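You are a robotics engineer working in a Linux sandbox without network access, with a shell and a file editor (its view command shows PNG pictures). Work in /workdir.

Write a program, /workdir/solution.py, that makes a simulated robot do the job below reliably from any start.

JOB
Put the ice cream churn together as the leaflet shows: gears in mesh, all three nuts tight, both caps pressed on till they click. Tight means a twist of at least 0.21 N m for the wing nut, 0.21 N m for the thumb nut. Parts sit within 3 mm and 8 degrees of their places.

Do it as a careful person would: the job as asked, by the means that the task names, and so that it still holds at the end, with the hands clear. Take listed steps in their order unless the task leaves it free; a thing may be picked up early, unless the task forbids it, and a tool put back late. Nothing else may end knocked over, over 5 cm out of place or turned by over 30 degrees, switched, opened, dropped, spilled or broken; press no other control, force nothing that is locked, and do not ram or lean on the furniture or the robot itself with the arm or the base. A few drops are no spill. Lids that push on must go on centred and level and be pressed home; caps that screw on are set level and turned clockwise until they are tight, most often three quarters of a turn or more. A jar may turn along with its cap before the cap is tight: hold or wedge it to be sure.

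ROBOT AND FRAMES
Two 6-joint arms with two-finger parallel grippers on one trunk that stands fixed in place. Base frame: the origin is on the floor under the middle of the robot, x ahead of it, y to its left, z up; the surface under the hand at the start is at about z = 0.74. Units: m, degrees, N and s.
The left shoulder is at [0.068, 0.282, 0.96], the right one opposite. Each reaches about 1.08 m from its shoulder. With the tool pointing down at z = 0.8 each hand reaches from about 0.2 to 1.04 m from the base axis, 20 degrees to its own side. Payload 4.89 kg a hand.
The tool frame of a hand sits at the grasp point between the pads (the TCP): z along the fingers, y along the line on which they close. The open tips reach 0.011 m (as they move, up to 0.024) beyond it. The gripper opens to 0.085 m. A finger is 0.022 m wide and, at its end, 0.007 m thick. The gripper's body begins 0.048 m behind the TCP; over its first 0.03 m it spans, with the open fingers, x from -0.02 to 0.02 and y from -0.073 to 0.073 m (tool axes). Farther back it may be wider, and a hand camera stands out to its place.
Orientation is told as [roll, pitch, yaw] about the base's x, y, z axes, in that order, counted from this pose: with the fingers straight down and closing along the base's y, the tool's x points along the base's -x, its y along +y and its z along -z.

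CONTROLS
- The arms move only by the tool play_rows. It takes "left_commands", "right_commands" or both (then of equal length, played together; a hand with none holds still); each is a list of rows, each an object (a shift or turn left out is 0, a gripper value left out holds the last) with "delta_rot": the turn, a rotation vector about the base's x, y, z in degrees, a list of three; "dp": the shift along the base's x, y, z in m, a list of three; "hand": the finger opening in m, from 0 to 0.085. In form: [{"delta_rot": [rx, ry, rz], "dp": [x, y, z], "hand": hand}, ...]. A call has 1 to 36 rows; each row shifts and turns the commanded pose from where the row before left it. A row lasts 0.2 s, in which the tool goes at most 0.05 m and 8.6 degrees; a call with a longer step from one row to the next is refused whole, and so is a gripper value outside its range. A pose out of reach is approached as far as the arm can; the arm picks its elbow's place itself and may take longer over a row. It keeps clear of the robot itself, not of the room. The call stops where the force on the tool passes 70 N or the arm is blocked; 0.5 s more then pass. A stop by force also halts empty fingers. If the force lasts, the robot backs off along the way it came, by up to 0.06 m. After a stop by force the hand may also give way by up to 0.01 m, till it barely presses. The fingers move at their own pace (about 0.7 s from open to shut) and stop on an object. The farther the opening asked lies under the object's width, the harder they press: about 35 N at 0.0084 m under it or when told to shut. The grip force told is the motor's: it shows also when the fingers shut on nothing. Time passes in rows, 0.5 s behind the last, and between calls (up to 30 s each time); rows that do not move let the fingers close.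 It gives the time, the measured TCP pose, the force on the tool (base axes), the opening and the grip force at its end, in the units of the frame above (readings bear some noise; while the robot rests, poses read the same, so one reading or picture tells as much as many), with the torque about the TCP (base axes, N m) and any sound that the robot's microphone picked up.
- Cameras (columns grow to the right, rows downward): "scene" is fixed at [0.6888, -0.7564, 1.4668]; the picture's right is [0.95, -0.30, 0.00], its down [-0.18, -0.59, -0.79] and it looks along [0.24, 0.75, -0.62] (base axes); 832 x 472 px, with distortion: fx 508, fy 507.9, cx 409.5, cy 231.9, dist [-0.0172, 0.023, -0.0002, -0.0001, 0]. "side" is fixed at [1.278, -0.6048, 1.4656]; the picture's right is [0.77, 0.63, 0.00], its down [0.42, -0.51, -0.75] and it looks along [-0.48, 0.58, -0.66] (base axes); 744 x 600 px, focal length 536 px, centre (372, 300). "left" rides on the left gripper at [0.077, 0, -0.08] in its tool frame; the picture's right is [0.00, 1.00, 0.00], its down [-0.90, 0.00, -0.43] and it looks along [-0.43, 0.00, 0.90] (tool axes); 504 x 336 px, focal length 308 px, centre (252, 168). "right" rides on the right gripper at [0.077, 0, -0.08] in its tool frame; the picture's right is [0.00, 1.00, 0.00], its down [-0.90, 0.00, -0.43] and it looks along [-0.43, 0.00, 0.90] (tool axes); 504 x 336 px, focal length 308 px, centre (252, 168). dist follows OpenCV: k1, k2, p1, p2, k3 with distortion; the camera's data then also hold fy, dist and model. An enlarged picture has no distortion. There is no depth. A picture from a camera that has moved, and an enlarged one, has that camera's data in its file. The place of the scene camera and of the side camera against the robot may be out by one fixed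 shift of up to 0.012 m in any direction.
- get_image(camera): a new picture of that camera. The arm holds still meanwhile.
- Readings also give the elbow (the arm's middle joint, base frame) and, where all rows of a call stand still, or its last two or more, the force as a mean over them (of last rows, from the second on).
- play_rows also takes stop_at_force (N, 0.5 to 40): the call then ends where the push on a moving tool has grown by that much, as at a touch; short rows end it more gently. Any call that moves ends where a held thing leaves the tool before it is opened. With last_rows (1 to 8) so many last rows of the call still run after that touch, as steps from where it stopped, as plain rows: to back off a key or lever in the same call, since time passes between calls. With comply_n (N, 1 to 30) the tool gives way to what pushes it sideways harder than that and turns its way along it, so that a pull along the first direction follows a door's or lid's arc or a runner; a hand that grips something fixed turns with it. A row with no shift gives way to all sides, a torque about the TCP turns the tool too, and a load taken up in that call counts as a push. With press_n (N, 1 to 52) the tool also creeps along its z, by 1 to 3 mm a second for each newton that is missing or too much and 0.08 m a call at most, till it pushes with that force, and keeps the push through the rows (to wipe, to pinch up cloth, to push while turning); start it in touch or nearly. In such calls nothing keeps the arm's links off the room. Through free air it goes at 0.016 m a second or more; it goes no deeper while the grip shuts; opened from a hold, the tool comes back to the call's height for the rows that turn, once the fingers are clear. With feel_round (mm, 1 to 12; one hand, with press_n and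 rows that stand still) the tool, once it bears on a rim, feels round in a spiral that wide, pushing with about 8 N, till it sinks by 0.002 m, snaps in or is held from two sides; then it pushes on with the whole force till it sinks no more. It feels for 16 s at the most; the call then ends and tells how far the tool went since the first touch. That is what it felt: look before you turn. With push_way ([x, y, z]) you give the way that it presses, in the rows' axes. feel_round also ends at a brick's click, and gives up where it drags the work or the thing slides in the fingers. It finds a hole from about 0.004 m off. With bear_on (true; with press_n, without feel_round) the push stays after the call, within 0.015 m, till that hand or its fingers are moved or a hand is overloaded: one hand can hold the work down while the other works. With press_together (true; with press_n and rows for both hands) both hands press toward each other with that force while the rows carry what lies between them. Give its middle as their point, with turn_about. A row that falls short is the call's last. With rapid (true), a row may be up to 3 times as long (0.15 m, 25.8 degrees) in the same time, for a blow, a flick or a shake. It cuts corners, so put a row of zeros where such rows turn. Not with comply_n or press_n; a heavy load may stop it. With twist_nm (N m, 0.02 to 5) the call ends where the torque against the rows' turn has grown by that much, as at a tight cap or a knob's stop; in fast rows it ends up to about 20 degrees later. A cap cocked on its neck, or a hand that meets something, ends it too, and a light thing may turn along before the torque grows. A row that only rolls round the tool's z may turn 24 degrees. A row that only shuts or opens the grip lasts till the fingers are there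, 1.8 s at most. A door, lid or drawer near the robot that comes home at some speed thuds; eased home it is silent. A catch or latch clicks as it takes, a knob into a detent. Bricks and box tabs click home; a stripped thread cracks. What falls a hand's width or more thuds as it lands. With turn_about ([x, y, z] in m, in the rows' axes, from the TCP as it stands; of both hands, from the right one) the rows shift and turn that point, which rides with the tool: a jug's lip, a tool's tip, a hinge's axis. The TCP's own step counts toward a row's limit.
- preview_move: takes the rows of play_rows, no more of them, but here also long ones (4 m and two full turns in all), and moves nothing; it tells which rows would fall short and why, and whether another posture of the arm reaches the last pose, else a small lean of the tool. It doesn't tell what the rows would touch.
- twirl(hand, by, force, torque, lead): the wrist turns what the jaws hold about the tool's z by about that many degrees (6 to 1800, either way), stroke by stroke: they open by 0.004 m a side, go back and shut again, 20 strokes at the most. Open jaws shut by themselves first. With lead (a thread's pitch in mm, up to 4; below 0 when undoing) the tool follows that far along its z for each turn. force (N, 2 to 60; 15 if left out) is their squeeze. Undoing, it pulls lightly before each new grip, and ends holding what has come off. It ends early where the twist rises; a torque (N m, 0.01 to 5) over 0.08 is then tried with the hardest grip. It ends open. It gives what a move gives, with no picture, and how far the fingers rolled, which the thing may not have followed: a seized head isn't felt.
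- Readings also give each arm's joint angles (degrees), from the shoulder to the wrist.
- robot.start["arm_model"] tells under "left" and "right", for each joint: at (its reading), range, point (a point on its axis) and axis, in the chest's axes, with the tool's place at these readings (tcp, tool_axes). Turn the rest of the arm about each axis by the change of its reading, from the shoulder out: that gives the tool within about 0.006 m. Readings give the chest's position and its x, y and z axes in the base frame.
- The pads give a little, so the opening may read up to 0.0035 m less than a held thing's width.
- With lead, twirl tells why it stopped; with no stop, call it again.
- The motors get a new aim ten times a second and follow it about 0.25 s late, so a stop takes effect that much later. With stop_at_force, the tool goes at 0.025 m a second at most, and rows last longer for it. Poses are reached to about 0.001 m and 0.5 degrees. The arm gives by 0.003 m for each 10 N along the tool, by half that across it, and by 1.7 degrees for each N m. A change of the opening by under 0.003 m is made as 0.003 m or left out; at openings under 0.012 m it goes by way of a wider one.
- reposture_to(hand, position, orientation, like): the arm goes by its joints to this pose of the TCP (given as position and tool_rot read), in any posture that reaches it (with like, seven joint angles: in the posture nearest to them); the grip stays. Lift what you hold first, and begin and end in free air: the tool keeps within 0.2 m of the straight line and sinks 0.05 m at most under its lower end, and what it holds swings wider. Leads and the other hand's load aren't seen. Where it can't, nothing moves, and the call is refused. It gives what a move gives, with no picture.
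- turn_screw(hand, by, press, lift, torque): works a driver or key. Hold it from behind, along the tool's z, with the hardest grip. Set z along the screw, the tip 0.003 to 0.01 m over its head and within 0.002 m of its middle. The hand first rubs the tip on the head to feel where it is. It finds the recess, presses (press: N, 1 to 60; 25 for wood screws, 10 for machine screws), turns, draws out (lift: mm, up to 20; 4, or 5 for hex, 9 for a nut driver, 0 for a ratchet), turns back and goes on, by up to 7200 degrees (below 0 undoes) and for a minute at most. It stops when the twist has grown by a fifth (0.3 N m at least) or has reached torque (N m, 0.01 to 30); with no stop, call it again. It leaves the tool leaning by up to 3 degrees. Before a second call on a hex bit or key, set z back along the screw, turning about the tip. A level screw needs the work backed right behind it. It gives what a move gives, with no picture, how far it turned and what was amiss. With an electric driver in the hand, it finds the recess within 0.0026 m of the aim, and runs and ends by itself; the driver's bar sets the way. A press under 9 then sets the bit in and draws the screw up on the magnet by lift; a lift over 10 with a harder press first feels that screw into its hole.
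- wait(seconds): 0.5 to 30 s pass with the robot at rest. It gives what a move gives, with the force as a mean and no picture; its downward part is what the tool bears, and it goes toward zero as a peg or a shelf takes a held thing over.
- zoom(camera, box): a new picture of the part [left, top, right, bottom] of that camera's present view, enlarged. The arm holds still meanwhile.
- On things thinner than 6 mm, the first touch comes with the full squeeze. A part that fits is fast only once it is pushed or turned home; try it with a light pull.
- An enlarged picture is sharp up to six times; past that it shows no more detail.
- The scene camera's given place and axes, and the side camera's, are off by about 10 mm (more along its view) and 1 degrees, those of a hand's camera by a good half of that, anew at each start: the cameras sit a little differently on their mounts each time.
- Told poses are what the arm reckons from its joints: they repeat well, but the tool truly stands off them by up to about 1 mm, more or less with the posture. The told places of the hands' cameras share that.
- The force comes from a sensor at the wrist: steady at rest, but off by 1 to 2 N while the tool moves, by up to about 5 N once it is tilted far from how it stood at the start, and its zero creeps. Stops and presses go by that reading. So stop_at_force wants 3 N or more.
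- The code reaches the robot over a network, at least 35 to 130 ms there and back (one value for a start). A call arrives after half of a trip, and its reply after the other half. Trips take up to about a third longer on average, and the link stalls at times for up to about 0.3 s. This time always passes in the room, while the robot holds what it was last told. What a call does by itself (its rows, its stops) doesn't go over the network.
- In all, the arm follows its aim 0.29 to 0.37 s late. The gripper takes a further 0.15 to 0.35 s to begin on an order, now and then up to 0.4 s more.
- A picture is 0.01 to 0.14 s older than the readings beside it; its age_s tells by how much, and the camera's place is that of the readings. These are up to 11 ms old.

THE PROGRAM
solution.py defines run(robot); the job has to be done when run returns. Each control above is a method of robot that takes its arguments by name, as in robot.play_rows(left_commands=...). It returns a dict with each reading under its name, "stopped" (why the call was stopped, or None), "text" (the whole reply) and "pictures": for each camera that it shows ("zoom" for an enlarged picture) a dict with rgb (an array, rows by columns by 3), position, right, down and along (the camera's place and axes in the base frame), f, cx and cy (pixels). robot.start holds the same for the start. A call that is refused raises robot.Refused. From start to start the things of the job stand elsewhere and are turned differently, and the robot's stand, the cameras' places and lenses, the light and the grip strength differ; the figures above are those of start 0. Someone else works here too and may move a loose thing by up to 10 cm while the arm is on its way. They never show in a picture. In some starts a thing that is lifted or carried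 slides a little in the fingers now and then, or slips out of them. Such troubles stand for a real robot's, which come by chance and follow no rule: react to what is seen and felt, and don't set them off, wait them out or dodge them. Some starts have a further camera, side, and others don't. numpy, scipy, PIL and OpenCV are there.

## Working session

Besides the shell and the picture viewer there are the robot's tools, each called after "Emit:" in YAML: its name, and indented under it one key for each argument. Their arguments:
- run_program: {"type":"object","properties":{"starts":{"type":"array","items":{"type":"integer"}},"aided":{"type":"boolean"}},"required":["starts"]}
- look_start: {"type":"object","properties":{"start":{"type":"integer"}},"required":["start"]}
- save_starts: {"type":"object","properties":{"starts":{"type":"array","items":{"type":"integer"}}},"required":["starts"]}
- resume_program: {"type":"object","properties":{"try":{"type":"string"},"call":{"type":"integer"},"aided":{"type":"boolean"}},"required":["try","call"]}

Start 0 reads:
t: 0.0
left_position: [0.5467, 0.3151, 1.1108]
left_tool_rot: [0.0, 0.0, 0.2]
left_contact_force: [0.0, 0.0, 0.0]
left_ft_torque: [0.0, 0.0, 0.0]
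left_opening: 0.0853
left_gripper_force: 0.0
left_joint angles: [-3.5, -1.5, 0.0, 96.2, 94.7, 90.0, -3.3]
left_elbow: [0.0489, 0.4119, 1.3851]
right_position: [0.6146, -0.2318, 1.1194]
right_tool_rot: [0.0, 0.0, 0.0]
right_contact_force: [0.0, 0.0, 0.0]
right_ft_torque: [0.0, 0.0, 0.0]
right_opening: 0.0853
right_gripper_force: 0.0
right_joint angles: [5.5, 10.7, 0.0, 81.7, 92.3, 90.0, 5.5]
right_elbow: [0.1379, -0.405, 1.3779]
chest position: [0.0, -0.0001, 0.9601]
chest axes: [[1.0, 0.0, 0.0], [0.0, 1.0, 0.0], [0.0, 0.0, 1.0]]
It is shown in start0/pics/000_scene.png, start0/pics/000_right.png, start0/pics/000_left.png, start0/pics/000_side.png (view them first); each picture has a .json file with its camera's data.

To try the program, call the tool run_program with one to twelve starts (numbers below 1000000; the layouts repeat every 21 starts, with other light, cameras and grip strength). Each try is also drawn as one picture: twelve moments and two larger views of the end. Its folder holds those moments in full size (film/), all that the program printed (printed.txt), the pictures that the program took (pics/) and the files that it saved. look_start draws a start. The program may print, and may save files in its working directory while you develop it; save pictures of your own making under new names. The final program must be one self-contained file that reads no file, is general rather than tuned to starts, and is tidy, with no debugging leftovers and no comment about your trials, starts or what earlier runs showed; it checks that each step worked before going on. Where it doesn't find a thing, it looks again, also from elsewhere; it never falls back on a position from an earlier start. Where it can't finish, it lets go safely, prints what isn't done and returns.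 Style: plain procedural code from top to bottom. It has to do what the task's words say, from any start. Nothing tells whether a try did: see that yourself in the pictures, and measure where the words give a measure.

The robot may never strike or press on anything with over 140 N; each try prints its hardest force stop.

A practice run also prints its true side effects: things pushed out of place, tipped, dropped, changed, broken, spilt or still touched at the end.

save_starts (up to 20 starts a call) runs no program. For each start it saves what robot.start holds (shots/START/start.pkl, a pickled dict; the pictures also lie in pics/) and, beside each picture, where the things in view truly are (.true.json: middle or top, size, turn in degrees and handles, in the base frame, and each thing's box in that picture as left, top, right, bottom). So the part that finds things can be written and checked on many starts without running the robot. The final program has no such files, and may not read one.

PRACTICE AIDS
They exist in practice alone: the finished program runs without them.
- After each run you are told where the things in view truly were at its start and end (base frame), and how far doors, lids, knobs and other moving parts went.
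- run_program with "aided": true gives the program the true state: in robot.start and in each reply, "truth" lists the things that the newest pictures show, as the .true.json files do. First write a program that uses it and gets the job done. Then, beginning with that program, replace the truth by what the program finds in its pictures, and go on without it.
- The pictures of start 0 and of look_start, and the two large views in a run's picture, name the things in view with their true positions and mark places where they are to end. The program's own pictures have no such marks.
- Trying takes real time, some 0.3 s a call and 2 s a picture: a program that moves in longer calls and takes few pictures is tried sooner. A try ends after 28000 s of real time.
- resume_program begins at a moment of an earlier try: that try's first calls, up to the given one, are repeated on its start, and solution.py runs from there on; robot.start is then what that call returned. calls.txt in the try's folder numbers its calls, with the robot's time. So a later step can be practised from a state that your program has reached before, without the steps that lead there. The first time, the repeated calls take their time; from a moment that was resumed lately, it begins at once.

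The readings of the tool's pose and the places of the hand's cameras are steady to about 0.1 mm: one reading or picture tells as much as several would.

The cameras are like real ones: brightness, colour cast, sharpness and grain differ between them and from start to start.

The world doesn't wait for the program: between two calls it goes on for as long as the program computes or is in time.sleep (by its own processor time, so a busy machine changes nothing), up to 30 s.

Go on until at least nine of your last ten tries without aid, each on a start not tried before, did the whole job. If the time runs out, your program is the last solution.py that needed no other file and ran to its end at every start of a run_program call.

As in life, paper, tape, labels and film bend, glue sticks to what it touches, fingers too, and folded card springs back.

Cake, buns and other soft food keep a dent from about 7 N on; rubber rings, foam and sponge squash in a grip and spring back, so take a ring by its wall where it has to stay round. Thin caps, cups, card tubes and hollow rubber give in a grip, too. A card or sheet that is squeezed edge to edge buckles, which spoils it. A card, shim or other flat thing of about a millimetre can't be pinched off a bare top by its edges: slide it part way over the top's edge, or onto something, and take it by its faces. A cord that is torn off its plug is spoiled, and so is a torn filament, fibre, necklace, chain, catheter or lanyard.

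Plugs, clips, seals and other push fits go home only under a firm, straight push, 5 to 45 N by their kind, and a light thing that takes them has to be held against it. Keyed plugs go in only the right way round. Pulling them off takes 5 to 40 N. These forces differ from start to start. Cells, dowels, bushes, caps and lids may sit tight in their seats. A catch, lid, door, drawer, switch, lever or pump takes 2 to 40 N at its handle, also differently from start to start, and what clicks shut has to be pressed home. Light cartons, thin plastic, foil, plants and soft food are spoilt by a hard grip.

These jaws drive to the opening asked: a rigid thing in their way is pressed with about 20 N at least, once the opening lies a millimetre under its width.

```bash
cd /workdir && ls -laR . | head -60 && cat start0/pics/*.json; nproc; free -g; python3 -c "import sys,cv2,scipy,numpy; print(sys.version, cv2.__version__, scipy.__version__, numpy.__version__)"
```

```text
.:
total 16
drwxr-xr-x  4 agent agent 4096 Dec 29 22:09 .
drwxr-xr-x 22 root  root  4096 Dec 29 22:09 ..
drwxr-xr-x  2 agent agent 4096 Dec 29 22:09 pics
drwxr-xr-x  3 agent agent 4096 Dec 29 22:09 start0

./pics:
total 8
drwxr-xr-x 2 agent agent 4096 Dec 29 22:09 .
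drwxr-xr-x 4 agent agent 4096 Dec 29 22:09 ..

./start0:
total 12
drwxr-xr-x 3 agent agent 4096 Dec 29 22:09 .
drwxr-xr-x 4 agent agent 4096 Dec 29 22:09 ..
drwxr-xr-x 2 agent agent 4096 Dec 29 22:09 pics

./start0/pics:
total 1920
drwxr-xr-x 2 agent agent   4096 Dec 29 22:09 .
drwxr-xr-x 3 agent agent   4096 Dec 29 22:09 ..
-rw-r--r-- 1 agent agent    195 Jan  1  1970 000_left.json
-rw-r--r-- 1 agent agent 266809 Jan  1  1970 000_left.png
-rw-r--r-- 1 agent agent    198 Jan  1  1970 000_right.json
-rw-r--r-- 1 agent agent 200894 Jan  1  1970 000_right.png
-rw-r--r-- 1 agent agent    278 Jan  1  1970 000_scene.json
-rw-r--r-- 1 agent agent 646513 Jan  1  1970 000_scene.png
-rw-r--r-- 1 agent agent    196 Jan  1  1970 000_side.json
-rw-r--r-- 1 agent agent 817093 Jan  1  1970 000_side.png
{"position": [0.4699, 0.3154, 1.1918], "right": [-0.0034, 1.0, -0.0012], "down": [0.9031, 0.0036, 0.4294], "along": [0.4294, 0.0004, -0.9031], "f": 308.5, "cx": 252.0, "cy": 168.0, "age_s": 0.02}{"position": [0.5382, -0.2305, 1.2001], "right": [-0.0003, 1.0, -0.0006], "down": [0.9034, 0.0005, 0.4289], "along": [0.4289, -0.0003, -0.9034], "f": 308.5, "cx": 252.0, "cy": 168.0, "age_s": 0.043}{"position": [0.6888, -0.7564, 1.4668], "right": [0.9543, -0.2988, 0.0], "down": [-0.1841, -0.5879, -0.7877], "along": [0.2353, 0.7517, -0.6161], "f": 508.0, "cx": 409.5, "cy": 231.9, "fy": 507.9, "dist": [-0.0172, 0.023, -0.0002, -0.0001, 0], "model": "radial", "age_s": 0.073}{"position": [1.278, -0.6048, 1.4656], "right": [0.7726, 0.6349, 0.0], "down": [0.4202, -0.5113, -0.7496], "along": [-0.476, 0.5791, -0.6619], "f": 536.3, "cx": 372.0, "cy": 300.0, "age_s": 0.098}2
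               total        used        free      shared  buff/cache   available
Mem:               3           0           3           0           0           3
Swap:              0           0           0
3.13.15 (main, Aug  5 2026, 12:25:43) [GCC 15.3.0] 4.12.0 1.16.1 2.3.5
```

View /workdir/start0/pics/000_scene.png

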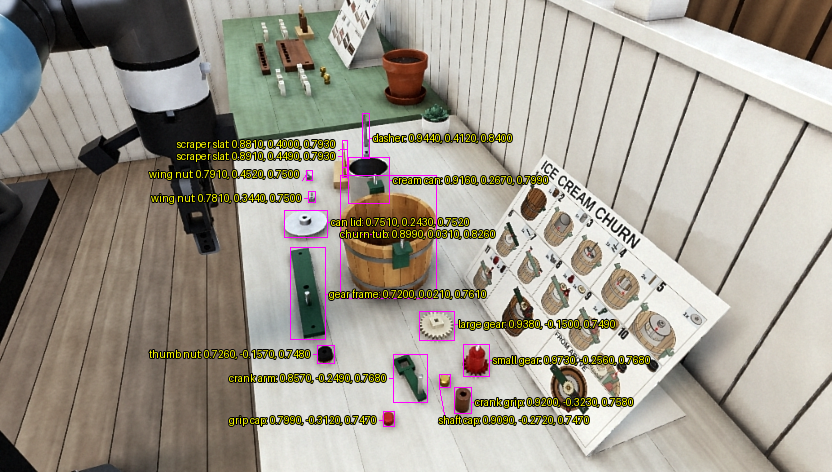

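View /workdir/start0/pics/000_side.png

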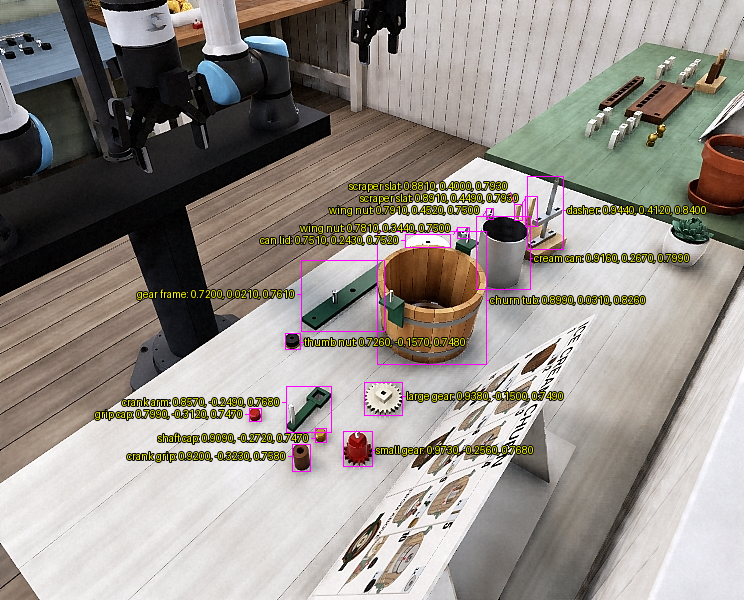

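View /workdir/start0/pics/000_left.png

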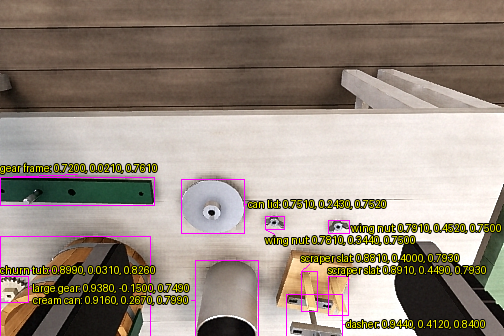

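View /workdir/start0/pics/000_right.png

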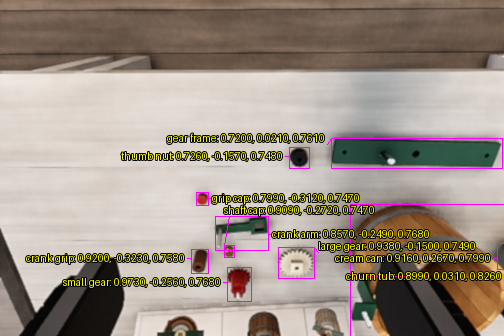

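Emit:
save_starts:
  starts: [0,1,2,3,4,5,6,7,8,9,10,11,12,13,14,15,16,17,18,19]

```text
shots/0: start.pkl, pics/000_scene.true.json, pics/000_right.true.json, pics/000_left.true.json, pics/000_side.true.json
shots/1: start.pkl, pics/000_scene.true.json, pics/000_right.true.json, pics/000_left.true.json, pics/000_side.true.json
shots/2: start.pkl, pics/000_scene.true.json, pics/000_right.true.json, pics/000_left.true.json, pics/000_side.true.json
shots/3: start.pkl, pics/000_scene.true.json, pics/000_right.true.json, pics/000_left.true.json, pics/000_side.true.json
shots/4: start.pkl, pics/000_scene.true.json, pics/000_right.true.json, pics/000_left.true.json, pics/000_side.true.json
shots/5: start.pkl, pics/000_scene.true.json, pics/000_right.true.json, pics/000_left.true.json, pics/000_side.true.json
shots/6: start.pkl, pics/000_scene.true.json, pics/000_right.true.json, pics/000_left.true.json, pics/000_side.true.json
shots/7: start.pkl, pics/000_scene.true.json, pics/000_right.true.json, pics/000_left.true.json, pics/000_side.true.json
shots/8: start.pkl, pics/000_scene.true.json, pics/000_right.true.json, pics/000_left.true.json, pics/000_side.true.json
shots/9: start.pkl, pics/000_scene.true.json, pics/000_right.true.json, pics/000_left.true.json, pics/000_side.true.json
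shots/10: start.pkl, pics/000_scene.true.json, pics/000_right.true.json, pics/000_left.true.json, pics/000_side.true.json
shots/11: start.pkl, pics/000_scene.true.json, pics/000_right.true.json, pics/000_left.true.json, pics/000_side.true.json
shots/12: start.pkl, pics/000_scene.true.json, pics/000_right.true.json, pics/000_left.true.json, pics/000_side.true.json
shots/13: start.pkl, pics/000_scene.true.json, pics/000_right.true.json, pics/000_left.true.json, pics/000_side.true.json
shots/14: start.pkl, pics/000_scene.true.json, pics/000_right.true.json, pics/000_left.true.json, pics/000_side.true.json
shots/15: start.pkl, pics/000_scene.true.json, pics/000_right.true.json, pics/000_left.true.json, pics/000_side.true.json
shots/16: start.pkl, pics/000_scene.true.json, pics/000_right.true.json, pics/000_left.true.json, pics/000_side.true.json
shots/17: start.pkl, pics/000_scene.true.json, pics/000_right.true.json, pics/000_left.true.json, pics/000_side.true.json
shots/18: start.pkl, pics/000_scene.true.json, pics/000_right.true.json, pics/000_left.true.json, pics/000_side.true.json
shots/19: start.pkl, pics/000_scene.true.json, pics/000_right.true.json, pics/000_left.true.json, pics/000_side.true.json
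```

```bash
cd /workdir && ls -R shots | head -40; cat shots/0/pics/*scene*.true.json
```

```text
shots:
0
1
10
11
12
13
14
15
16
17
18
19
2
3
4
5
6
7
8
9

shots/0:
pics
start.pkl

shots/0/pics:
000_left.json
000_left.png
000_left.true.json
000_right.json
000_right.png
000_right.true.json
000_scene.json
000_scene.png
000_scene.true.json
000_side.json
000_side.png
000_side.true.json

{"time_s": 0.0, "things": [{"name": "churn tub", "centre": [0.899, 0.031, 0.826], "size": [0.248, 0.19, 0.172], "yaw": -92.0, "tilt": 0, "foot_top_z": [0.74, 0.912], "box": [340, 175, 436, 298]}, {"name": "cream can", "centre": [0.916, 0.267, 0.799], "size": [0.096, 0.096, 0.118], "yaw": -94.0, "tilt": 0, "foot_top_z": [0.74, 0.858], "box": [348, 157, 389, 203]}, {"name": "dasher", "centre": [0.944, 0.412, 0.84], "size": [0.084, 0.016, 0.171], "yaw": -102.0, "tilt": 0, "foot_top_z": [0.755, 0.926], "box": [362, 113, 369, 158]}, {"name": "scraper slat", "centre": [0.891, 0.449, 0.793], "size": [0.014, 0.006, 0.09], "yaw": -102.0, "tilt": 0, "foot_top_z": [0.748, 0.838], "box": [342, 140, 347, 167]}, {"name": "scraper slat", "centre": [0.881, 0.4, 0.793], "size": [0.014, 0.006, 0.09], "yaw": -102.0, "tilt": 0, "foot_top_z": [0.748, 0.838], "box": [342, 149, 347, 177]}, {"name": "can lid", "centre": [0.751, 0.243, 0.752], "size": [0.102, 0.102, 0.024], "yaw": -78.0, "tilt": 0, "foot_top_z": [0.74, 0.764], "box": [284, 210, 327, 237]}, {"name": "gear frame", "centre": [0.72, 0.021, 0.761], "size": [0.252, 0.04, 0.042], "yaw": -92.0, "tilt": 0, "foot_top_z": [0.74, 0.782], "box": [290, 247, 325, 339]}, {"name": "large gear", "centre": [0.938, -0.15, 0.749], "size": [0.065, 0.065, 0.018], "yaw": -91.0, "tilt": 0, "foot_top_z": [0.74, 0.758], "box": [419, 311, 454, 340]}, {"name": "small gear", "centre":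 [0.973, -0.256, 0.768], "size": [0.045, 0.045, 0.057], "yaw": -89.0, "tilt": 0, "foot_top_z": [0.74, 0.797], "box": [463, 344, 489, 376]}, {"name": "crank arm", "centre": [0.857, -0.249, 0.768], "size": [0.091, 0.03, 0.056], "yaw": -84.0, "tilt": 0, "foot_top_z": [0.74, 0.796], "box": [393, 354, 427, 402]}, {"name": "crank grip", "centre": [0.92, -0.323, 0.758], "size": [0.024, 0.024, 0.036], "yaw": -104.0, "tilt": 0, "foot_top_z": [0.74, 0.776], "box": [454, 387, 471, 413]}, {"name": "wing nut", "centre": [0.781, 0.344, 0.75], "size": [0.032, 0.016, 0.019], "yaw": -104.0, "tilt": 0, "foot_top_z": [0.74, 0.759], "box": [308, 191, 315, 202]}, {"name": "wing nut", "centre": [0.791, 0.452, 0.75], "size": [0.032, 0.016, 0.019], "yaw": -74.0, "tilt": 0, "foot_top_z": [0.74, 0.759], "box": [306, 170, 312, 180]}, {"name": "shaft cap", "centre": [0.909, -0.272, 0.747], "size": [0.018, 0.018, 0.014], "yaw": -94.0, "tilt": 0, "foot_top_z": [0.74, 0.754], "box": [439, 374, 450, 387]}, {"name": "thumb nut", "centre": [0.726, -0.157, 0.748], "size": [0.029, 0.029, 0.015], "yaw": -100.0, "tilt": 0, "foot_top_z": [0.74, 0.755], "box": [317, 345, 334, 363]}, {"name": "grip cap", "centre": [0.799, -0.312, 0.747], "size": [0.018, 0.018, 0.014], "yaw": -125.0, "tilt": 0, "foot_top_z": [0.74, 0.754], "box": [383, 411, 394, 426]}]}
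```

```bash
cd /workdir && cat > summ.py <<'E'
import pickle, json, glob, sys
s=pickle.load(open('shots/0/start.pkl','rb'))
for k,v in s.items():
    if k=='pictures':
        for c,p in v.items(): print(c,{a:(b.shape if a=='rgb' else b) for a,b in p.items()})
    else: print(k,repr(v)[:3000])
for i in range(20):
    th={}
    for f in sorted(glob.glob(f'shots/{i}/pics/*.true.json')):
        for t in json.load(open(f))['things']:
            th[(t['name'],tuple(t['centre']))]=t
    s=pickle.load(open(f'shots/{i}/start.pkl','rb'))
    print('---',i,s['left_position'],s['right_position'],s['chest position'], list(s['pictures']))
    for k,t in sorted(th.items()): print('  ',t['name'],t['centre'],t['size'],t['yaw'],t['tilt'],t['foot_top_z'])
E
python3 summ.py | head -150
```

```text
stopped None
text 't: 0.0\nleft_position: [0.5467, 0.3151, 1.1108]\nleft_tool_rot: [0.0, 0.0, 0.2]\nleft_contact_force: [0.0, 0.0, 0.0]\nleft_ft_torque: [0.0, 0.0, 0.0]\nleft_opening: 0.0853\nleft_gripper_force: 0.0\nleft_joint angles: [-3.5, -1.5, 0.0, 96.2, 94.7, 90.0, -3.3]\nleft_elbow: [0.0489, 0.4119, 1.3851]\nright_position: [0.6146, -0.2318, 1.1194]\nright_tool_rot: [0.0, 0.0, 0.0]\nright_contact_force: [0.0, 0.0, 0.0]\nright_ft_torque: [0.0, 0.0, 0.0]\nright_opening: 0.0853\nright_gripper_force: 0.0\nright_joint angles: [5.5, 10.7, 0.0, 81.7, 92.3, 90.0, 5.5]\nright_elbow: [0.1379, -0.405, 1.3779]\nchest position: [0.0, -0.0001, 0.9601]\nchest axes: [[1.0, 0.0, 0.0], [0.0, 1.0, 0.0], [0.0, 0.0, 1.0]]'
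t 0.0
left_position [0.5467, 0.3151, 1.1108]
left_tool_rot [0.0, 0.0, 0.2]
left_contact_force [0.0, 0.0, 0.0]
left_ft_torque [0.0, 0.0, 0.0]
left_opening 0.0853
left_gripper_force 0.0
left_joint angles [-3.5, -1.5, 0.0, 96.2, 94.7, 90.0, -3.3]
left_elbow [0.0489, 0.4119, 1.3851]
right_position [0.6146, -0.2318, 1.1194]
right_tool_rot [0.0, 0.0, 0.0]
right_contact_force [0.0, 0.0, 0.0]
right_ft_torque [0.0, 0.0, 0.0]
right_opening 0.0853
right_gripper_force 0.0
right_joint angles [5.5, 10.7, 0.0, 81.7, 92.3, 90.0, 5.5]
right_elbow [0.1379, -0.405, 1.3779]
chest position [0.0, -0.0001, 0.9601]
chest axes [[1.0, 0.0, 0.0], [0.0, 1.0, 0.0], [0.0, 0.0, 1.0]]
scene {'position': array([ 0.6888, -0.7564,  1.4668]), 'right': array([ 0.9543, -0.2988,  0.    ]), 'down': array([-0.1841, -0.5879, -0.7877]), 'along': array([ 0.2353,  0.7517, -0.6161]), 'f': 508.0, 'cx': 409.5, 'cy': 231.9, 'fy': 507.9, 'dist': array([-0.0172,  0.023 , -0.0002, -0.0001,  0.    ]), 'model': 'radial', 'age_s': 0.073, 'rgb': (472, 832, 3)}
right {'position': array([ 0.5382, -0.2305,  1.2001]), 'right': array([-3.e-04,  1.e+00, -6.e-04]), 'down': array([9.034e-01, 5.000e-04, 4.289e-01]), 'along': array([ 4.289e-01, -3.000e-04, -9.034e-01]), 'f': 308.5, 'cx': 252.0, 'cy': 168.0, 'age_s': 0.043, 'rgb': (336, 504, 3)}
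left {'position': array([0.4699, 0.3154, 1.1918]), 'right': array([-0.0034,  1.    , -0.0012]), 'down': array([0.9031, 0.0036, 0.4294]), 'along': array([ 4.294e-01,  4.000e-04, -9.031e-01]), 'f': 308.5, 'cx': 252.0, 'cy': 168.0, 'age_s': 0.02, 'rgb': (336, 504, 3)}
side {'position': array([ 1.278 , -0.6048,  1.4656]), 'right': array([0.7726, 0.6349, 0.    ]), 'down': array([ 0.4202, -0.5113, -0.7496]), 'along': array([-0.476 ,  0.5791, -0.6619]), 'f': 536.3, 'cx': 372.0, 'cy': 300.0, 'age_s': 0.098, 'rgb': (600, 744, 3)}
arm_model {'left': {'at': [-3.45, -1.52, 0.0, 96.21, 94.71, 89.97, -3.28], 'range': [[-170.0, 170.0], [-95.0, 112.0], [0.0, 0.0], [2.0, 164.0], [-66.0, 273.0], [-170.0, 170.0], [-175.0, 175.0]], 'point': [[0.06, 0.42, 0.0], [0.0683, 0.2822, 0.0], [0.0683, 0.2822, 0.0], [0.0492, 0.4123, 0.4249], [0.4391, 0.4359, 0.3928], [0.4468, 0.3091, 0.3928], [0.5466, 0.3151, 0.2928]], 'axis': [[0.0, 0.0, -1.0], [-0.0602, 0.9982, 0.0], [0.0, 0.0, 0.0], [-0.0602, 0.9982, 0.0], [0.0602, -0.9982, 0.0], [0.9982, 0.0602, 0.0004], [-0.0004, 0.0005, 1.0]], 'slides': [False, False, False, False, False, False, False], 'tcp': [0.5467, 0.315, 0.1508], 'tool_axes': [[-1.0, -0.0031, -0.0004], [-0.0031, 1.0, -0.0005], [0.0004, -0.0005, -1.0]]}, 'right': {'at': [5.53, 10.66, 0.0, 81.7, 92.35, 90.0, 5.54], 'range': [[-170.0, 170.0], [-95.0, 112.0], [0.0, 0.0], [2.0, 164.0], [-66.0, 273.0], [-170.0, 170.0], [-175.0, 175.0]], 'point': [[0.06, -0.42, 0.0], [0.0467, -0.2826, 0.0], [0.0467, -0.2826, 0.0], [0.1376, -0.4055, 0.4177], [0.5274, -0.3677, 0.4015], [0.5152, -0.2413, 0.4015], [0.6147, -0.2317, 0.3015]], 'axis': [[0.0, 0.0, 1.0], [-0.0963, 0.9954, 0.0], [0.0, 0.0, 0.0], [-0.0963, 0.9954, 0.0], [0.0963, -0.9954, 0.0], [-0.9954, -0.0963, 0.0003], [-0.0003, 0.0, -1.0]], 'slides': [False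, False, False, False, False, False, False], 'tcp': [0.6147, -0.2317, 0.1594], 'tool_axes': [[-1.0, 0.0002, 0.0003], [0.0002, 1.0, 0.0], [-0.0003, 0.0, -1.0]]}}
--- 0 [0.5467, 0.3151, 1.1108] [0.6146, -0.2318, 1.1194] [0.0, -0.0001, 0.9601] ['scene', 'right', 'left', 'side']
   can lid [0.751, 0.243, 0.752] [0.102, 0.102, 0.024] -78.0 0 [0.74, 0.764]
   churn tub [0.899, 0.031, 0.826] [0.248, 0.19, 0.172] -92.0 0 [0.74, 0.912]
   crank arm [0.857, -0.249, 0.768] [0.091, 0.03, 0.056] -84.0 0 [0.74, 0.796]
   crank grip [0.92, -0.323, 0.758] [0.024, 0.024, 0.036] -104.0 0 [0.74, 0.776]
   cream can [0.916, 0.267, 0.799] [0.096, 0.096, 0.118] -94.0 0 [0.74, 0.858]
   dasher [0.944, 0.412, 0.84] [0.084, 0.016, 0.171] -102.0 0 [0.755, 0.926]
   gear frame [0.72, 0.021, 0.761] [0.252, 0.04, 0.042] -92.0 0 [0.74, 0.782]
   grip cap [0.799, -0.312, 0.747] [0.018, 0.018, 0.014] -125.0 0 [0.74, 0.754]
   large gear [0.938, -0.15, 0.749] [0.065, 0.065, 0.018] -91.0 0 [0.74, 0.758]
   scraper slat [0.881, 0.4, 0.793] [0.014, 0.006, 0.09] -102.0 0 [0.748, 0.838]
   scraper slat [0.891, 0.449, 0.793] [0.014, 0.006, 0.09] -102.0 0 [0.748, 0.838]
   shaft cap [0.909, -0.272, 0.747] [0.018, 0.018, 0.014] -94.0 0 [0.74, 0.754]
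   small gear [0.973, -0.256, 0.768] [0.045, 0.045, 0.057] -89.0 0 [0.74, 0.797]
   thumb nut [0.726, -0.157, 0.748] [0.029, 0.029, 0.015] -100.0 0 [0.74, 0.755]
   wing nut [0.781, 0.344, 0.75] [0.032, 0.016, 0.019] -104.0 0 [0.74, 0.759]
   wing nut [0.791, 0.452, 0.75] [0.032, 0.016, 0.019] -74.0 0 [0.74, 0.759]
--- 1 [0.6384, 0.3938, 1.0728] [0.5353, -0.1667, 1.0808] [0.0002, 0.0, 0.9601] ['scene', 'right', 'left', 'side']
   can lid [0.733, 0.234, 0.752] [0.102, 0.102, 0.024] -91.0 0 [0.74, 0.764]
   churn tub [0.906, 0.04, 0.826] [0.248, 0.19, 0.172] -91.0 0 [0.74, 0.912]
   crank arm [0.875, -0.222, 0.768] [0.091, 0.03, 0.056] -103.0 0 [0.74, 0.796]
   crank grip [0.897, -0.38, 0.758] [0.024, 0.024, 0.036] -64.0 0 [0.74, 0.776]
   cream can [0.926, 0.258, 0.799] [0.096, 0.096, 0.118] -82.0 0 [0.74, 0.858]
   dasher [0.953, 0.405, 0.84] [0.084, 0.016, 0.171] -88.0 0 [0.755, 0.926]
   gear frame [0.7, 0.003, 0.761] [0.252, 0.04, 0.042] -107.0 0 [0.74, 0.782]
   grip cap [0.704, -0.275, 0.747] [0.018, 0.018, 0.014] -123.0 0 [0.74, 0.754]
   large gear [0.957, -0.162, 0.749] [0.065, 0.065, 0.018] -94.0 0 [0.74, 0.758]
   scraper slat [0.893, 0.428, 0.793] [0.014, 0.006, 0.09] -88.0 0 [0.748, 0.838]
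   scraper slat [0.894, 0.378, 0.793] [0.014, 0.006, 0.09] -88.0 0 [0.748, 0.838]
   shaft cap [0.705, -0.194, 0.747] [0.018, 0.018, 0.014] -129.0 0 [0.74, 0.754]
   small gear [0.945, -0.282, 0.768] [0.045, 0.045, 0.057] -71.0 0 [0.74, 0.797]
   thumb nut [0.843, -0.134, 0.748] [0.029, 0.029, 0.015] -87.0 0 [0.74, 0.755]
   wing nut [0.83, 0.323, 0.75] [0.032, 0.016, 0.019] -96.0 0 [0.74, 0.759]
   wing nut [0.835, 0.375, 0.75] [0.032, 0.016, 0.019] -98.0 0 [0.74, 0.759]
--- 2 [0.5208, 0.3096, 1.0777] [0.5281, -0.1879, 1.095] [-0.0001, 0.0001, 0.9599] ['scene', 'right', 'left', 'side']
   can lid [0.747, 0.234, 0.752] [0.102, 0.102, 0.024] -77.0 0 [0.74, 0.764]
   churn tub [0.874, 0.031, 0.826] [0.248, 0.19, 0.172] -91.0 0 [0.74, 0.912]
   crank arm [0.858, -0.238, 0.768] [0.091, 0.03, 0.056] -64.0 0 [0.74, 0.796]
   crank grip [0.872, -0.333, 0.758] [0.024, 0.024, 0.036] -87.0 0 [0.74, 0.776]
   cream can [0.952, 0.239, 0.799] [0.096, 0.096, 0.118] -72.0 0 [0.74, 0.858]
   dasher [0.966, 0.418, 0.84] [0.084, 0.016, 0.171] -98.0 0 [0.755, 0.926]
   gear frame [0.712, -0.028, 0.761] [0.252, 0.04, 0.042] -81.0 0 [0.74, 0.782]
   grip cap [0.781, -0.314, 0.747] [0.018, 0.018, 0.014] -70.0 0 [0.74, 0.754]
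   large gear [0.952, -0.215, 0.749] [0.065, 0.065, 0.018] -124.0 0 [0.74, 0.758]
   scraper slat [0.903, 0.401, 0.793] [0.014, 0.006, 0.09] -98.0 0 [0.748, 0.838]
   scraper slat [0.91, 0.451, 0.793] [0.014, 0.006, 0.09] -98.0 0 [0.748, 0.838]
   shaft cap [0.786, -0.24, 0.747] [0.018, 0.018, 0.014] -57.0 0 [0.74, 0.754]
   small gear [0.958, -0.318, 0.768] [0.045, 0.045, 0.057] -73.0 0 [0.74, 0.797]
   thumb nut [0.833, -0.136, 0.748] [0.029, 0.029, 0.015] -75.0 0 [0.74, 0.755]
   wing nut [0.697, 0.411, 0.75] [0.032, 0.016, 0.019] -70.0 0 [0.74, 0.759]
   wing nut [0.767, 0.375, 0.75] [0.032, 0.016, 0.019] -105.0 0 [0.74, 0.759]
--- 3 [0.5705, 0.2724, 1.0881] [0.5385, -0.1558, 1.101] [0.0, 0.0, 0.96] ['scene', 'right', 'left', 'side']
   can lid [0.819, 0.255, 0.752] [0.102, 0.102, 0.024] -91.0 0 [0.74, 0.764]
   churn tub [0.871, 0.033, 0.826] [0.248, 0.19, 0.172] -88.0 0 [0.74, 0.912]
   crank arm [0.861, -0.234, 0.768] [0.091, 0.03, 0.056] -73.0 0 [0.74, 0.796]
   crank grip [0.848, -0.385, 0.758] [0.024, 0.024, 0.036] -125.0 0 [0.74, 0.776]
   cream can [1.037, 0.151, 0.799] [0.096, 0.096, 0.118] -96.0 0 [0.74, 0.858]
   dasher [1.004, 0.364, 0.84] [0.084, 0.016, 0.171] -95.0 0 [0.755, 0.926]
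   gear frame [0.696, 0.001, 0.761] [0.252, 0.04, 0.042] -79.0 0 [0.74, 0.782]
   grip cap [0.764, -0.259, 0.747] [0.018, 0.018, 0.014] -121.0 0 [0.74, 0.754]
   large gear [0.95, -0.162, 0.749] [0.065, 0.065, 0.018] -79.0 0 [0.74, 0.758]
   scraper slat [0.942, 0.345, 0.793] [0.014, 0.006, 0.09] -95.0 0 [0.748, 0.838]
   scraper slat [0.947, 0.394, 0.793] [0.014, 0.006, 0.09] -95.0 0 [0.748, 0.838]
   shaft cap [0.67, -0.156, 0.747] [0.018, 0.018, 0.014] -81.0 0 [0.74, 0.754]
   small gear [0.959, -0.256, 0.768] [0.045, 0.045, 0.057] -74.0 0 [0.74, 0.797]
   thumb nut [0.771, -0.162, 0.748] [0.029, 0.029, 0.015] -108.0 0 [0.74, 0.755]
   wing nut [0.723, 0.326, 0.75] [0.032, 0.016, 0.019] -117.0 0 [0.74, 0.759]
   wing nut [0.744, 0.391, 0.75] [0.032, 0.016, 0.019] -85.0 0 [0.74, 0.759]
--- 4 [0.5499, 0.3423, 1.0701] [0.545, -0.1308, 1.0814] [-0.0002, -0.0001, 0.9599] ['scene', 'right', 'left', 'side']
   can lid [0.753, 0.248, 0.752] [0.102, 0.102, 0.024] -93.0 0 [0.74, 0.764]
   churn tub [0.925, 0.037, 0.826] [0.248, 0.19, 0.172] -92.0 0 [0.74, 0.912]
   crank arm [0.853, -0.185, 0.768] [0.091, 0.03, 0.056] -84.0 0 [0.74, 0.796]
   crank grip [0.827, -0.263, 0.758] [0.024, 0.024, 0.036] -119.0 0 [0.74, 0.776]
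   cream can [0.987, 0.249, 0.799] [0.096, 0.096, 0.118] -72.0 0 [0.74, 0.858]
   dasher [0.945, 0.423, 0.84] [0.084, 0.016, 0.171] -101.0 0 [0.755, 0.926]
   gear frame [0.711, 0.018, 0.761] [0.252, 0.04, 0.042] -77.0 0 [0.74, 0.782]
   grip cap [0.683, -0.188, 0.747] [0.018, 0.018, 0.014] -63.0 0 [0.74, 0.754]
   large gear [0.924, -0.14, 0.749] [0.065, 0.065, 0.018] -91.0 0 [0.74, 0.758]
   scraper slat [0.881, 0.411, 0.793] [0.014, 0.006, 0.09] -101.0 0 [0.748, 0.838]
   scraper slat [0.891, 0.46, 0.793] [0.014, 0.006, 0.09] -101.0 0 [0.748, 0.838]
   shaft cap [0.742, -0.24, 0.747] [0.018, 0.018, 0.014] -72.0 0 [0.74, 0.754]
   small gear [0.917, -0.275, 0.768] [0.045, 0.045, 0.057] -109.0 0 [0.74, 0.797]
   thumb nut [0.748, -0.195, 0.748] [0.029, 0.029, 0.015] -86.0 0 [0.74, 0.755]
   wing nut [0.782, 0.365, 0.75] [0.032, 0.016, 0.019] -117.0 0 [0.74, 0.759]
   wing nut [0.836, 0.246, 0.75] [0.032, 0.016, 0.019] -60.0 0 [0.74, 0.759]
--- 5 [0.5874, 0.249, 1.0875] [0.5419, -0.1421, 1.1051] [-0.0, 0.0002, 0.9601] ['scene', 'right', 'left', 'side']
   can lid [0.814, 0.243, 0.752] [0.102, 0.102, 0.024] -90.0 0 [0.74, 0.764]
   churn tub [0.872, -0.005, 0.826] [0.248, 0.19, 0.172] -91.0 0 [0.74, 0.912]
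   crank arm [0.853, -0.211, 0.768] [0.091, 0.03, 0.056] -105.0 0 [0.74, 0.796]
   crank grip [0.93, -0.346, 0.758] [0.024, 0.024, 0.036] -78.0 0 [0.74, 0.776]
   cream can [0.946, 0.226, 0.799] [0.096, 0.096, 0.118] -74.0 0 [0.74, 0.858]
   dasher [0.945, 0.372, 0.84] [0.084, 0.016, 0.171] -110.0 0 [0.755, 0.926]
   gear frame [0.705, 0.098, 0.761] [0.252, 0.04, 0.042] -90.0 0 [0.74, 0.782]
   grip cap [0.733, -0.294, 0.747] [0.018, 0.018, 0.014] -91.0 0 [0.74, 0.754]
   large gear [0.947, -0.184, 0.749] [0.065, 0.065, 0.018] -95.0 0 [0.74, 0.758]
   scraper slat [0.88, 0.369, 0.793] [0.014, 0.006, 0.09] -110.0 0 [0.748, 0.838]
   scraper slat [0.897, 0.416, 0.793] [0.014, 0.006, 0.09] -110.0 0 [0.748, 0.838]
   shaft cap [0.872, -0.286, 0.747] [0.018, 0.018, 0.014] -114.0 0 [0.74, 0.754]
   small gear [0.937, -0.264, 0.768] [0.045, 0.045, 0.057] -79.0 0 [0.74, 0.797]
   thumb nut [0.675, -0.068, 0.748] [0.029, 0.029, 0.015] -103.0 0 [0.74, 0.755]
   wing nut [0.694, 0.342, 0.75] [0.032, 0.016, 0.019] -69.0 0 [0.74, 0.759]
   wing nut [0.735, 0.277, 0.75] [0.032, 0.016, 0.019] -95.0 0 [0.74, 0.759]
--- 6 [0.5715, 0.2991, 1.0953] [0.5139, -0.2233, 1.0959] [-0.0, -0.0, 0.9599] ['scene', 'right', 'left', 'side']
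   can lid [0.698, 0.231, 0.752] [0.102, 0.102, 0.024] -119.0 0 [0.74, 0.764]
   churn tub [0.896, 0.006, 0.826] [0.248, 0.19, 0.172] -85.0 0 [0.74, 0.912]
   crank arm [0.852, -0.188, 0.768] [0.091, 0.03, 0.056] -91.0 0 [0.74, 0.796]
   crank grip [0.893, -0.349, 0.758] [0.024, 0.024, 0.036] -87.0 0 [0.74, 0.776]
   cream can [0.946, 0.26, 0.799] [0.096, 0.096, 0.118] -83.0 0 [0.74, 0.858]
   dasher [0.963, 0.422, 0.84] [0.084, 0.016, 0.171] -102.0 0 [0.755, 0.926]
   gear frame [0.693, -0.004, 0.761] [0.252, 0.04, 0.042] -82.0 0 [0.74, 0.782]
   grip cap [0.729, -0.209, 0.747] [0.018, 0.018, 0.014] -75.0 0 [0.74, 0.754]
   large gear [0.957, -0.178, 0.749] [0.065, 0.065, 0.018] -93.0 0 [0.74, 0.758]
   scraper slat [0.899, 0.41, 0.793] [0.014, 0.006, 0.09] -102.0 0 [0.748, 0.838]
   scraper slat [0.91, 0.459, 0.793] [0.014, 0.006, 0.09] -102.0 0 [0.748, 0.838]
   shaft cap [0.682, -0.196, 0.747] [0.018, 0.018, 0.014] -126.0 0 [0.74, 0.754]
   small gear [0.922, -0.268, 0.768] [0.045, 0.045, 0.057] -94.0 0 [0.74, 0.797]
   thumb nut [0.799, -0.212, 0.748] [0.029, 0.029, 0.015] -83.0 0 [0.74, 0.755]
   wing nut [0.737, 0.426, 0.75] [0.032, 0.016, 0.019] -97.0 0 [0.74, 0.759]
   wing nut [0.817, 0.32, 0.75] [0.032, 0.016, 0.019] -121.0 0 [0.74, 0.759]
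--- 7 [0.5825, 0.3605, 1.0602] [0.6743, -0.2868, 1.0292] [-0.0001, -0.0, 0.96] ['scene', 'right', 'left', 'side']
   can lid [0.774, 0.244, 0.752] [0.102, 0.102, 0.024] -85.0 0 [0.74, 0.764]
   churn tub [0.894, 0.03, 0.826] [0.248, 0.19, 0.172] -90.0 0 [0.74, 0.912]
   crank arm [0.84, -0.16, 0.768] [0.091, 0.03, 0.056] -86.0 0 [0.74, 0.796]
   crank grip [0.795, -0.372, 0.758] [0.024, 0.024, 0.036] -53.0 0 [0.74, 0.776]Traceback (most recent call last):
  File "/workdir/summ.py", line 14, in <module>
    for k,t in sorted(th.items()): print('  ',t['name'],t['centre'],t['size'],t['yaw'],t['tilt'],t['foot_top_z'])
                                   ~~~~~^^^^^^^^^^^^^^^^^^^^^^^^^^^^^^^^^^^^^^^^^^^^^^^^^^^^^^^^^^^^^^^^^^^^^^^^^
BrokenPipeError: [Errno 32] Broken pipe
```

```bash
cd /workdir && cat > mont.py <<'E'
import sys, cv2, numpy as np
out=sys.argv[1]; cols=int(sys.argv[2]); sc=float(sys.argv[3]); fs=sys.argv[4:]
ims=[cv2.imread(f) for f in fs]
ims=[cv2.resize(i,None,fx=sc,fy=sc,interpolation=cv2.INTER_AREA if sc<1 else cv2.INTER_CUBIC) for i in ims]
h=max(i.shape[0] for i in ims); w=max(i.shape[1] for i in ims)
rows=(len(ims)+cols-1)//cols
M=np.zeros((rows*h,cols*w,3),np.uint8)
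for k,i in enumerate(ims):
    r,c=divmod(k,cols); M[r*h:r*h+i.shape[0],c*w:c*w+i.shape[1]]=i
    cv2.putText(M,fs[k][-32:],(c*w+3,r*h+12),0,0.4,(0,255,255),1)
cv2.imwrite(out,M)
E
mkdir -p v; python3 mont.py v/a.png 3 0.75 $(for i in 0 1 2 3 4 5 6 7 8 9 10 11; do echo shots/$i/pics/000_scene.png; done)
```

```text
(no output)
```

View /workdir/v/a.png

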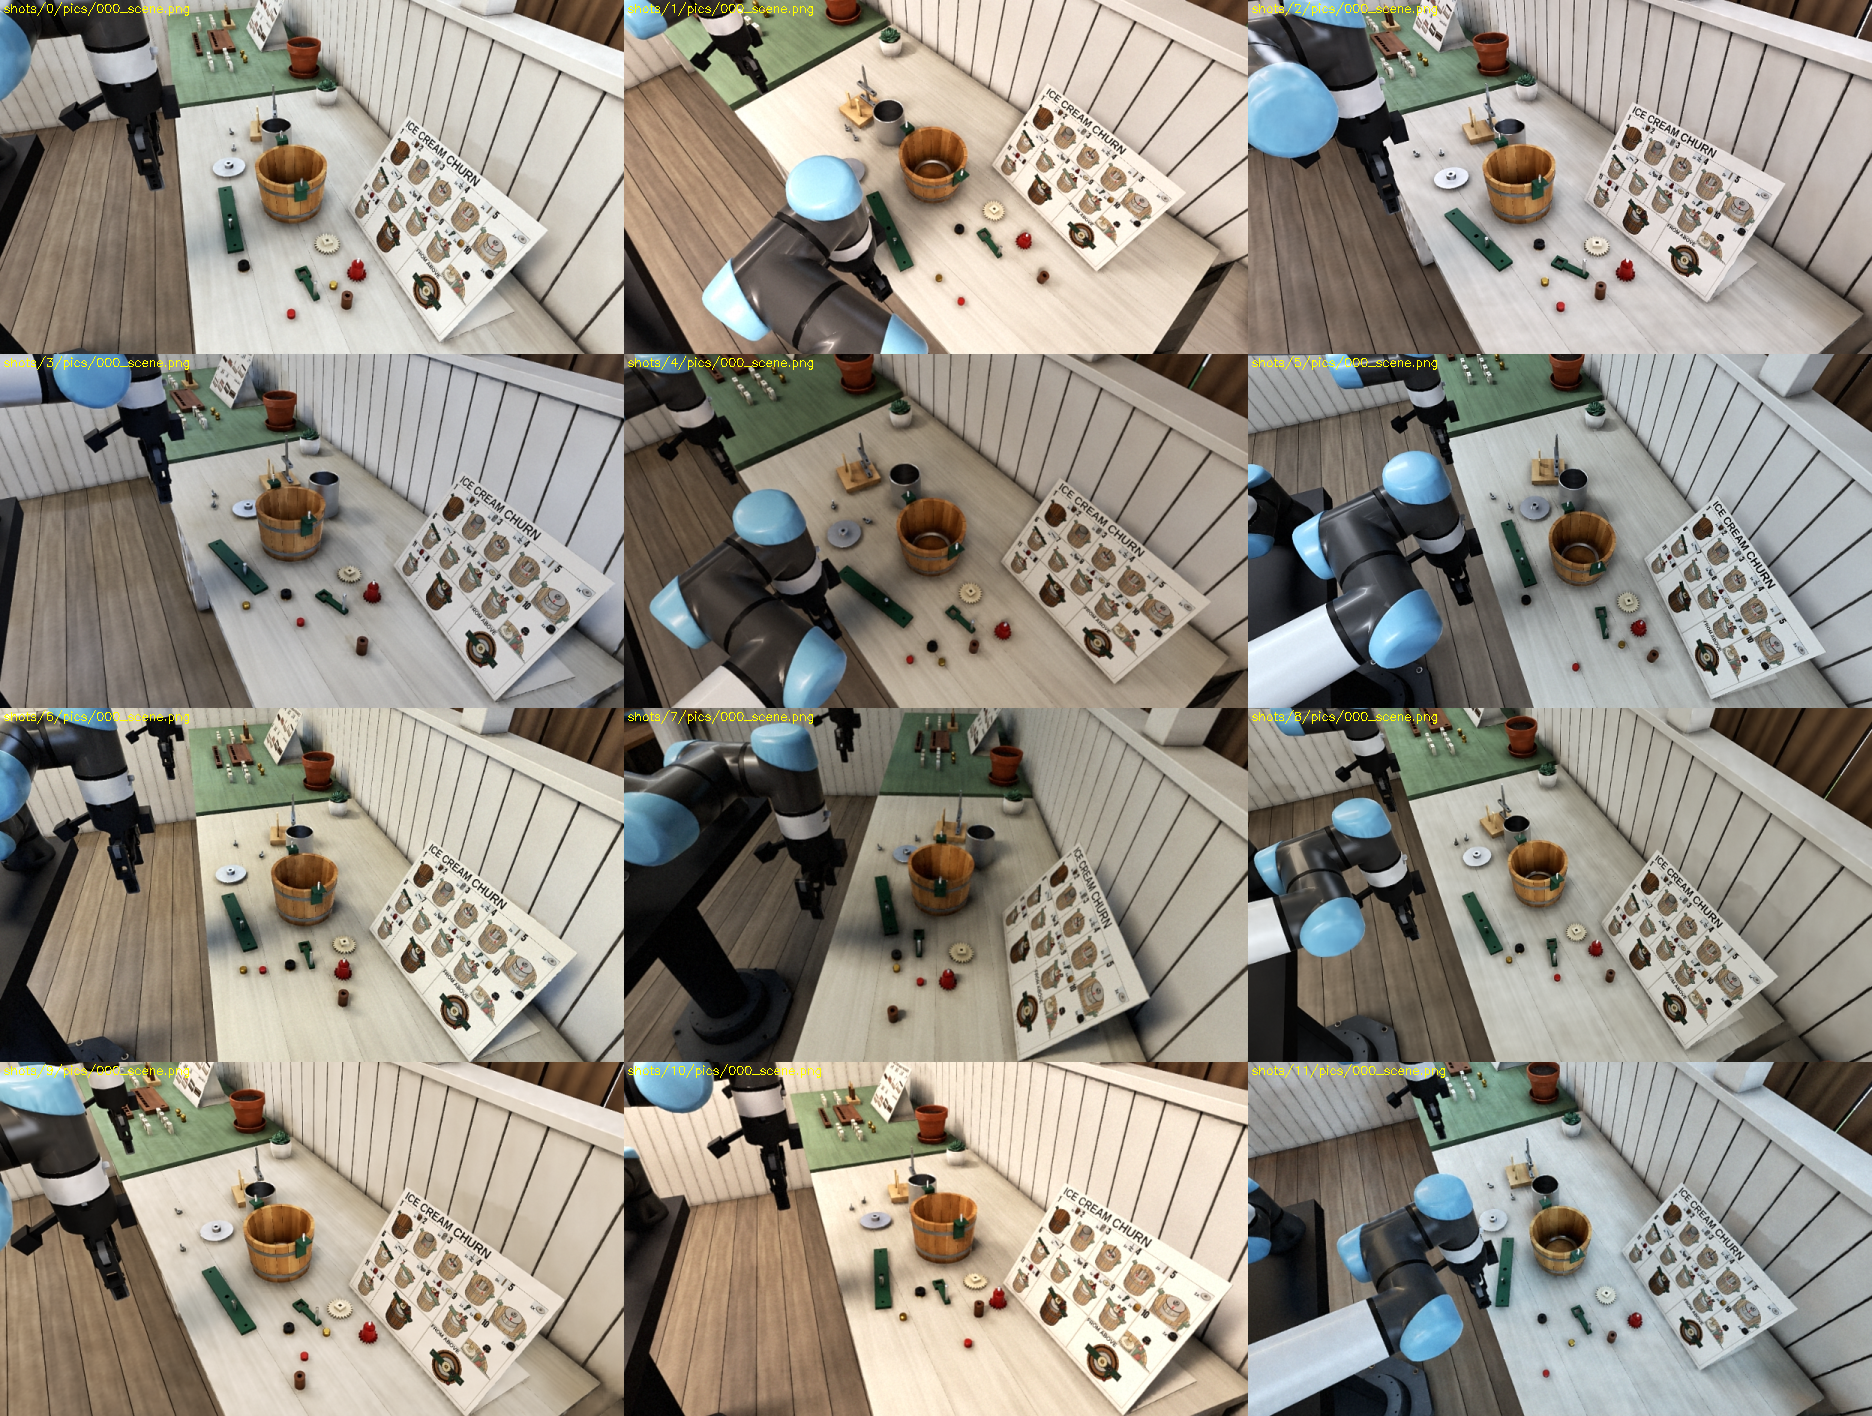

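```bash
cd /workdir && cat > summ2.py <<'E'
import pickle, json, glob, sys, numpy as np, collections
D=collections.defaultdict(list)
for i in range(20):
    th={}
    for f in sorted(glob.glob(f'shots/{i}/pics/*.true.json')):
        for t in json.load(open(f))['things']:
            th[(t['name'],tuple(t['centre']))]=t
    for k,t in th.items(): D[t['name']].append(t['centre']+[t['yaw']]+t['size'])
for k,v in D.items():
    v=np.array(v); print(k,len(v),v.min(0),v.max(0))
E
python3 summ2.py
cat > solution.py <<'E'
import numpy as np, cv2
def save(n,p): cv2.imwrite(n+'.png',p['rgb'][:,:,::-1])
def run(robot):
    print([m for m in dir(robot) if not m.startswith('_')])
    for k,v in robot.start.items():
        if k=='truth': print(v)
    r=robot.zoom(camera='scene',box=[460,150,740,460]); print(r['text']); print({k:(v.shape if k=='rgb' else v) for k,v in r['pictures']['zoom'].items()})
    # move right hand to look at the leaflet
    rows=[{'dp':[0.02,-0.005,0.0],'delta_rot':[0,-3,0]} for i in range(10)]
    r=robot.play_rows(right_commands=rows); print(r['text']); print(r.keys())
    r=robot.get_image(camera='right'); print(r['text'])
E
```

```text
churn tub 20 [ 8.71e-01 -5.00e-03  8.26e-01 -1.00e+02  2.48e-01  1.90e-01  1.72e-01] [ 9.34e-01  4.00e-02  8.26e-01 -8.10e+01  2.48e-01  1.90e-01  1.72e-01]
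cream can 20 [ 9.16e-01  1.51e-01  7.99e-01 -1.04e+02  9.60e-02  9.60e-02  1.18e-01] [  1.037   0.267   0.799 -66.      0.096   0.096   0.118]
dasher 20 [ 9.29e-01  3.60e-01  8.40e-01 -1.10e+02  8.40e-02  1.60e-02  1.71e-01] [ 1.004e+00  4.230e-01  8.400e-01 -6.500e+01  8.400e-02  1.600e-02
  1.710e-01]
scraper slat 40 [ 8.67e-01  3.45e-01  7.93e-01 -1.10e+02  1.40e-02  6.00e-03  9.00e-02] [ 9.48e-01  4.60e-01  7.93e-01 -6.50e+01  1.40e-02  6.00e-03  9.00e-02]
can lid 20 [ 6.98e-01  1.74e-01  7.52e-01 -1.19e+02  1.02e-01  1.02e-01  2.40e-02] [ 8.23e-01  2.55e-01  7.52e-01 -7.20e+01  1.02e-01  1.02e-01  2.40e-02]
gear frame 20 [ 6.91e-01 -6.90e-02  7.61e-01 -1.14e+02  2.52e-01  4.00e-02  4.20e-02] [ 7.30e-01  9.80e-02  7.61e-01 -7.30e+01  2.52e-01  4.00e-02  4.20e-02]
large gear 20 [ 9.06e-01 -2.21e-01  7.49e-01 -1.24e+02  6.50e-02  6.50e-02  1.80e-02] [ 1.063e+00 -8.800e-02  7.490e-01 -6.400e+01  6.500e-02  6.500e-02
  1.800e-02]
small gear 20 [ 8.98e-01 -3.21e-01  7.68e-01 -1.15e+02  4.50e-02  4.50e-02  5.70e-02] [ 9.84e-01 -2.56e-01  7.68e-01 -5.60e+01  4.50e-02  4.50e-02  5.70e-02]
crank arm 20 [ 8.36e-01 -2.49e-01  7.68e-01 -1.19e+02  9.10e-02  3.00e-02  5.60e-02] [ 8.76e-01 -1.60e-01  7.68e-01 -6.40e+01  9.10e-02  3.00e-02  5.60e-02]
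crank grip 20 [ 7.63e-01 -3.85e-01  7.58e-01 -1.25e+02  2.40e-02  2.40e-02  3.60e-02] [ 9.62e-01 -2.63e-01  7.58e-01 -5.30e+01  2.40e-02  2.40e-02  3.60e-02]
wing nut 40 [ 6.73e-01  2.08e-01  7.50e-01 -1.21e+02  3.20e-02  1.60e-02  1.90e-02] [ 8.36e-01  4.52e-01  7.50e-01 -5.40e+01  3.20e-02  1.60e-02  1.90e-02]
shaft cap 20 [ 6.70e-01 -2.86e-01  7.47e-01 -1.29e+02  1.80e-02  1.80e-02  1.40e-02] [ 9.09e-01 -1.56e-01  7.47e-01 -5.70e+01  1.80e-02  1.80e-02  1.40e-02]
thumb nut 20 [ 6.75e-01 -2.12e-01  7.48e-01 -1.13e+02  2.90e-02  2.90e-02  1.50e-02] [ 8.61e-01 -6.80e-02  7.48e-01 -6.70e+01  2.90e-02  2.90e-02  1.50e-02]
grip cap 20 [ 6.83e-01 -3.70e-01  7.47e-01 -1.25e+02  1.80e-02  1.80e-02  1.40e-02] [ 9.05e-01 -1.88e-01  7.47e-01 -6.30e+01  1.80e-02  1.80e-02  1.40e-02]
```

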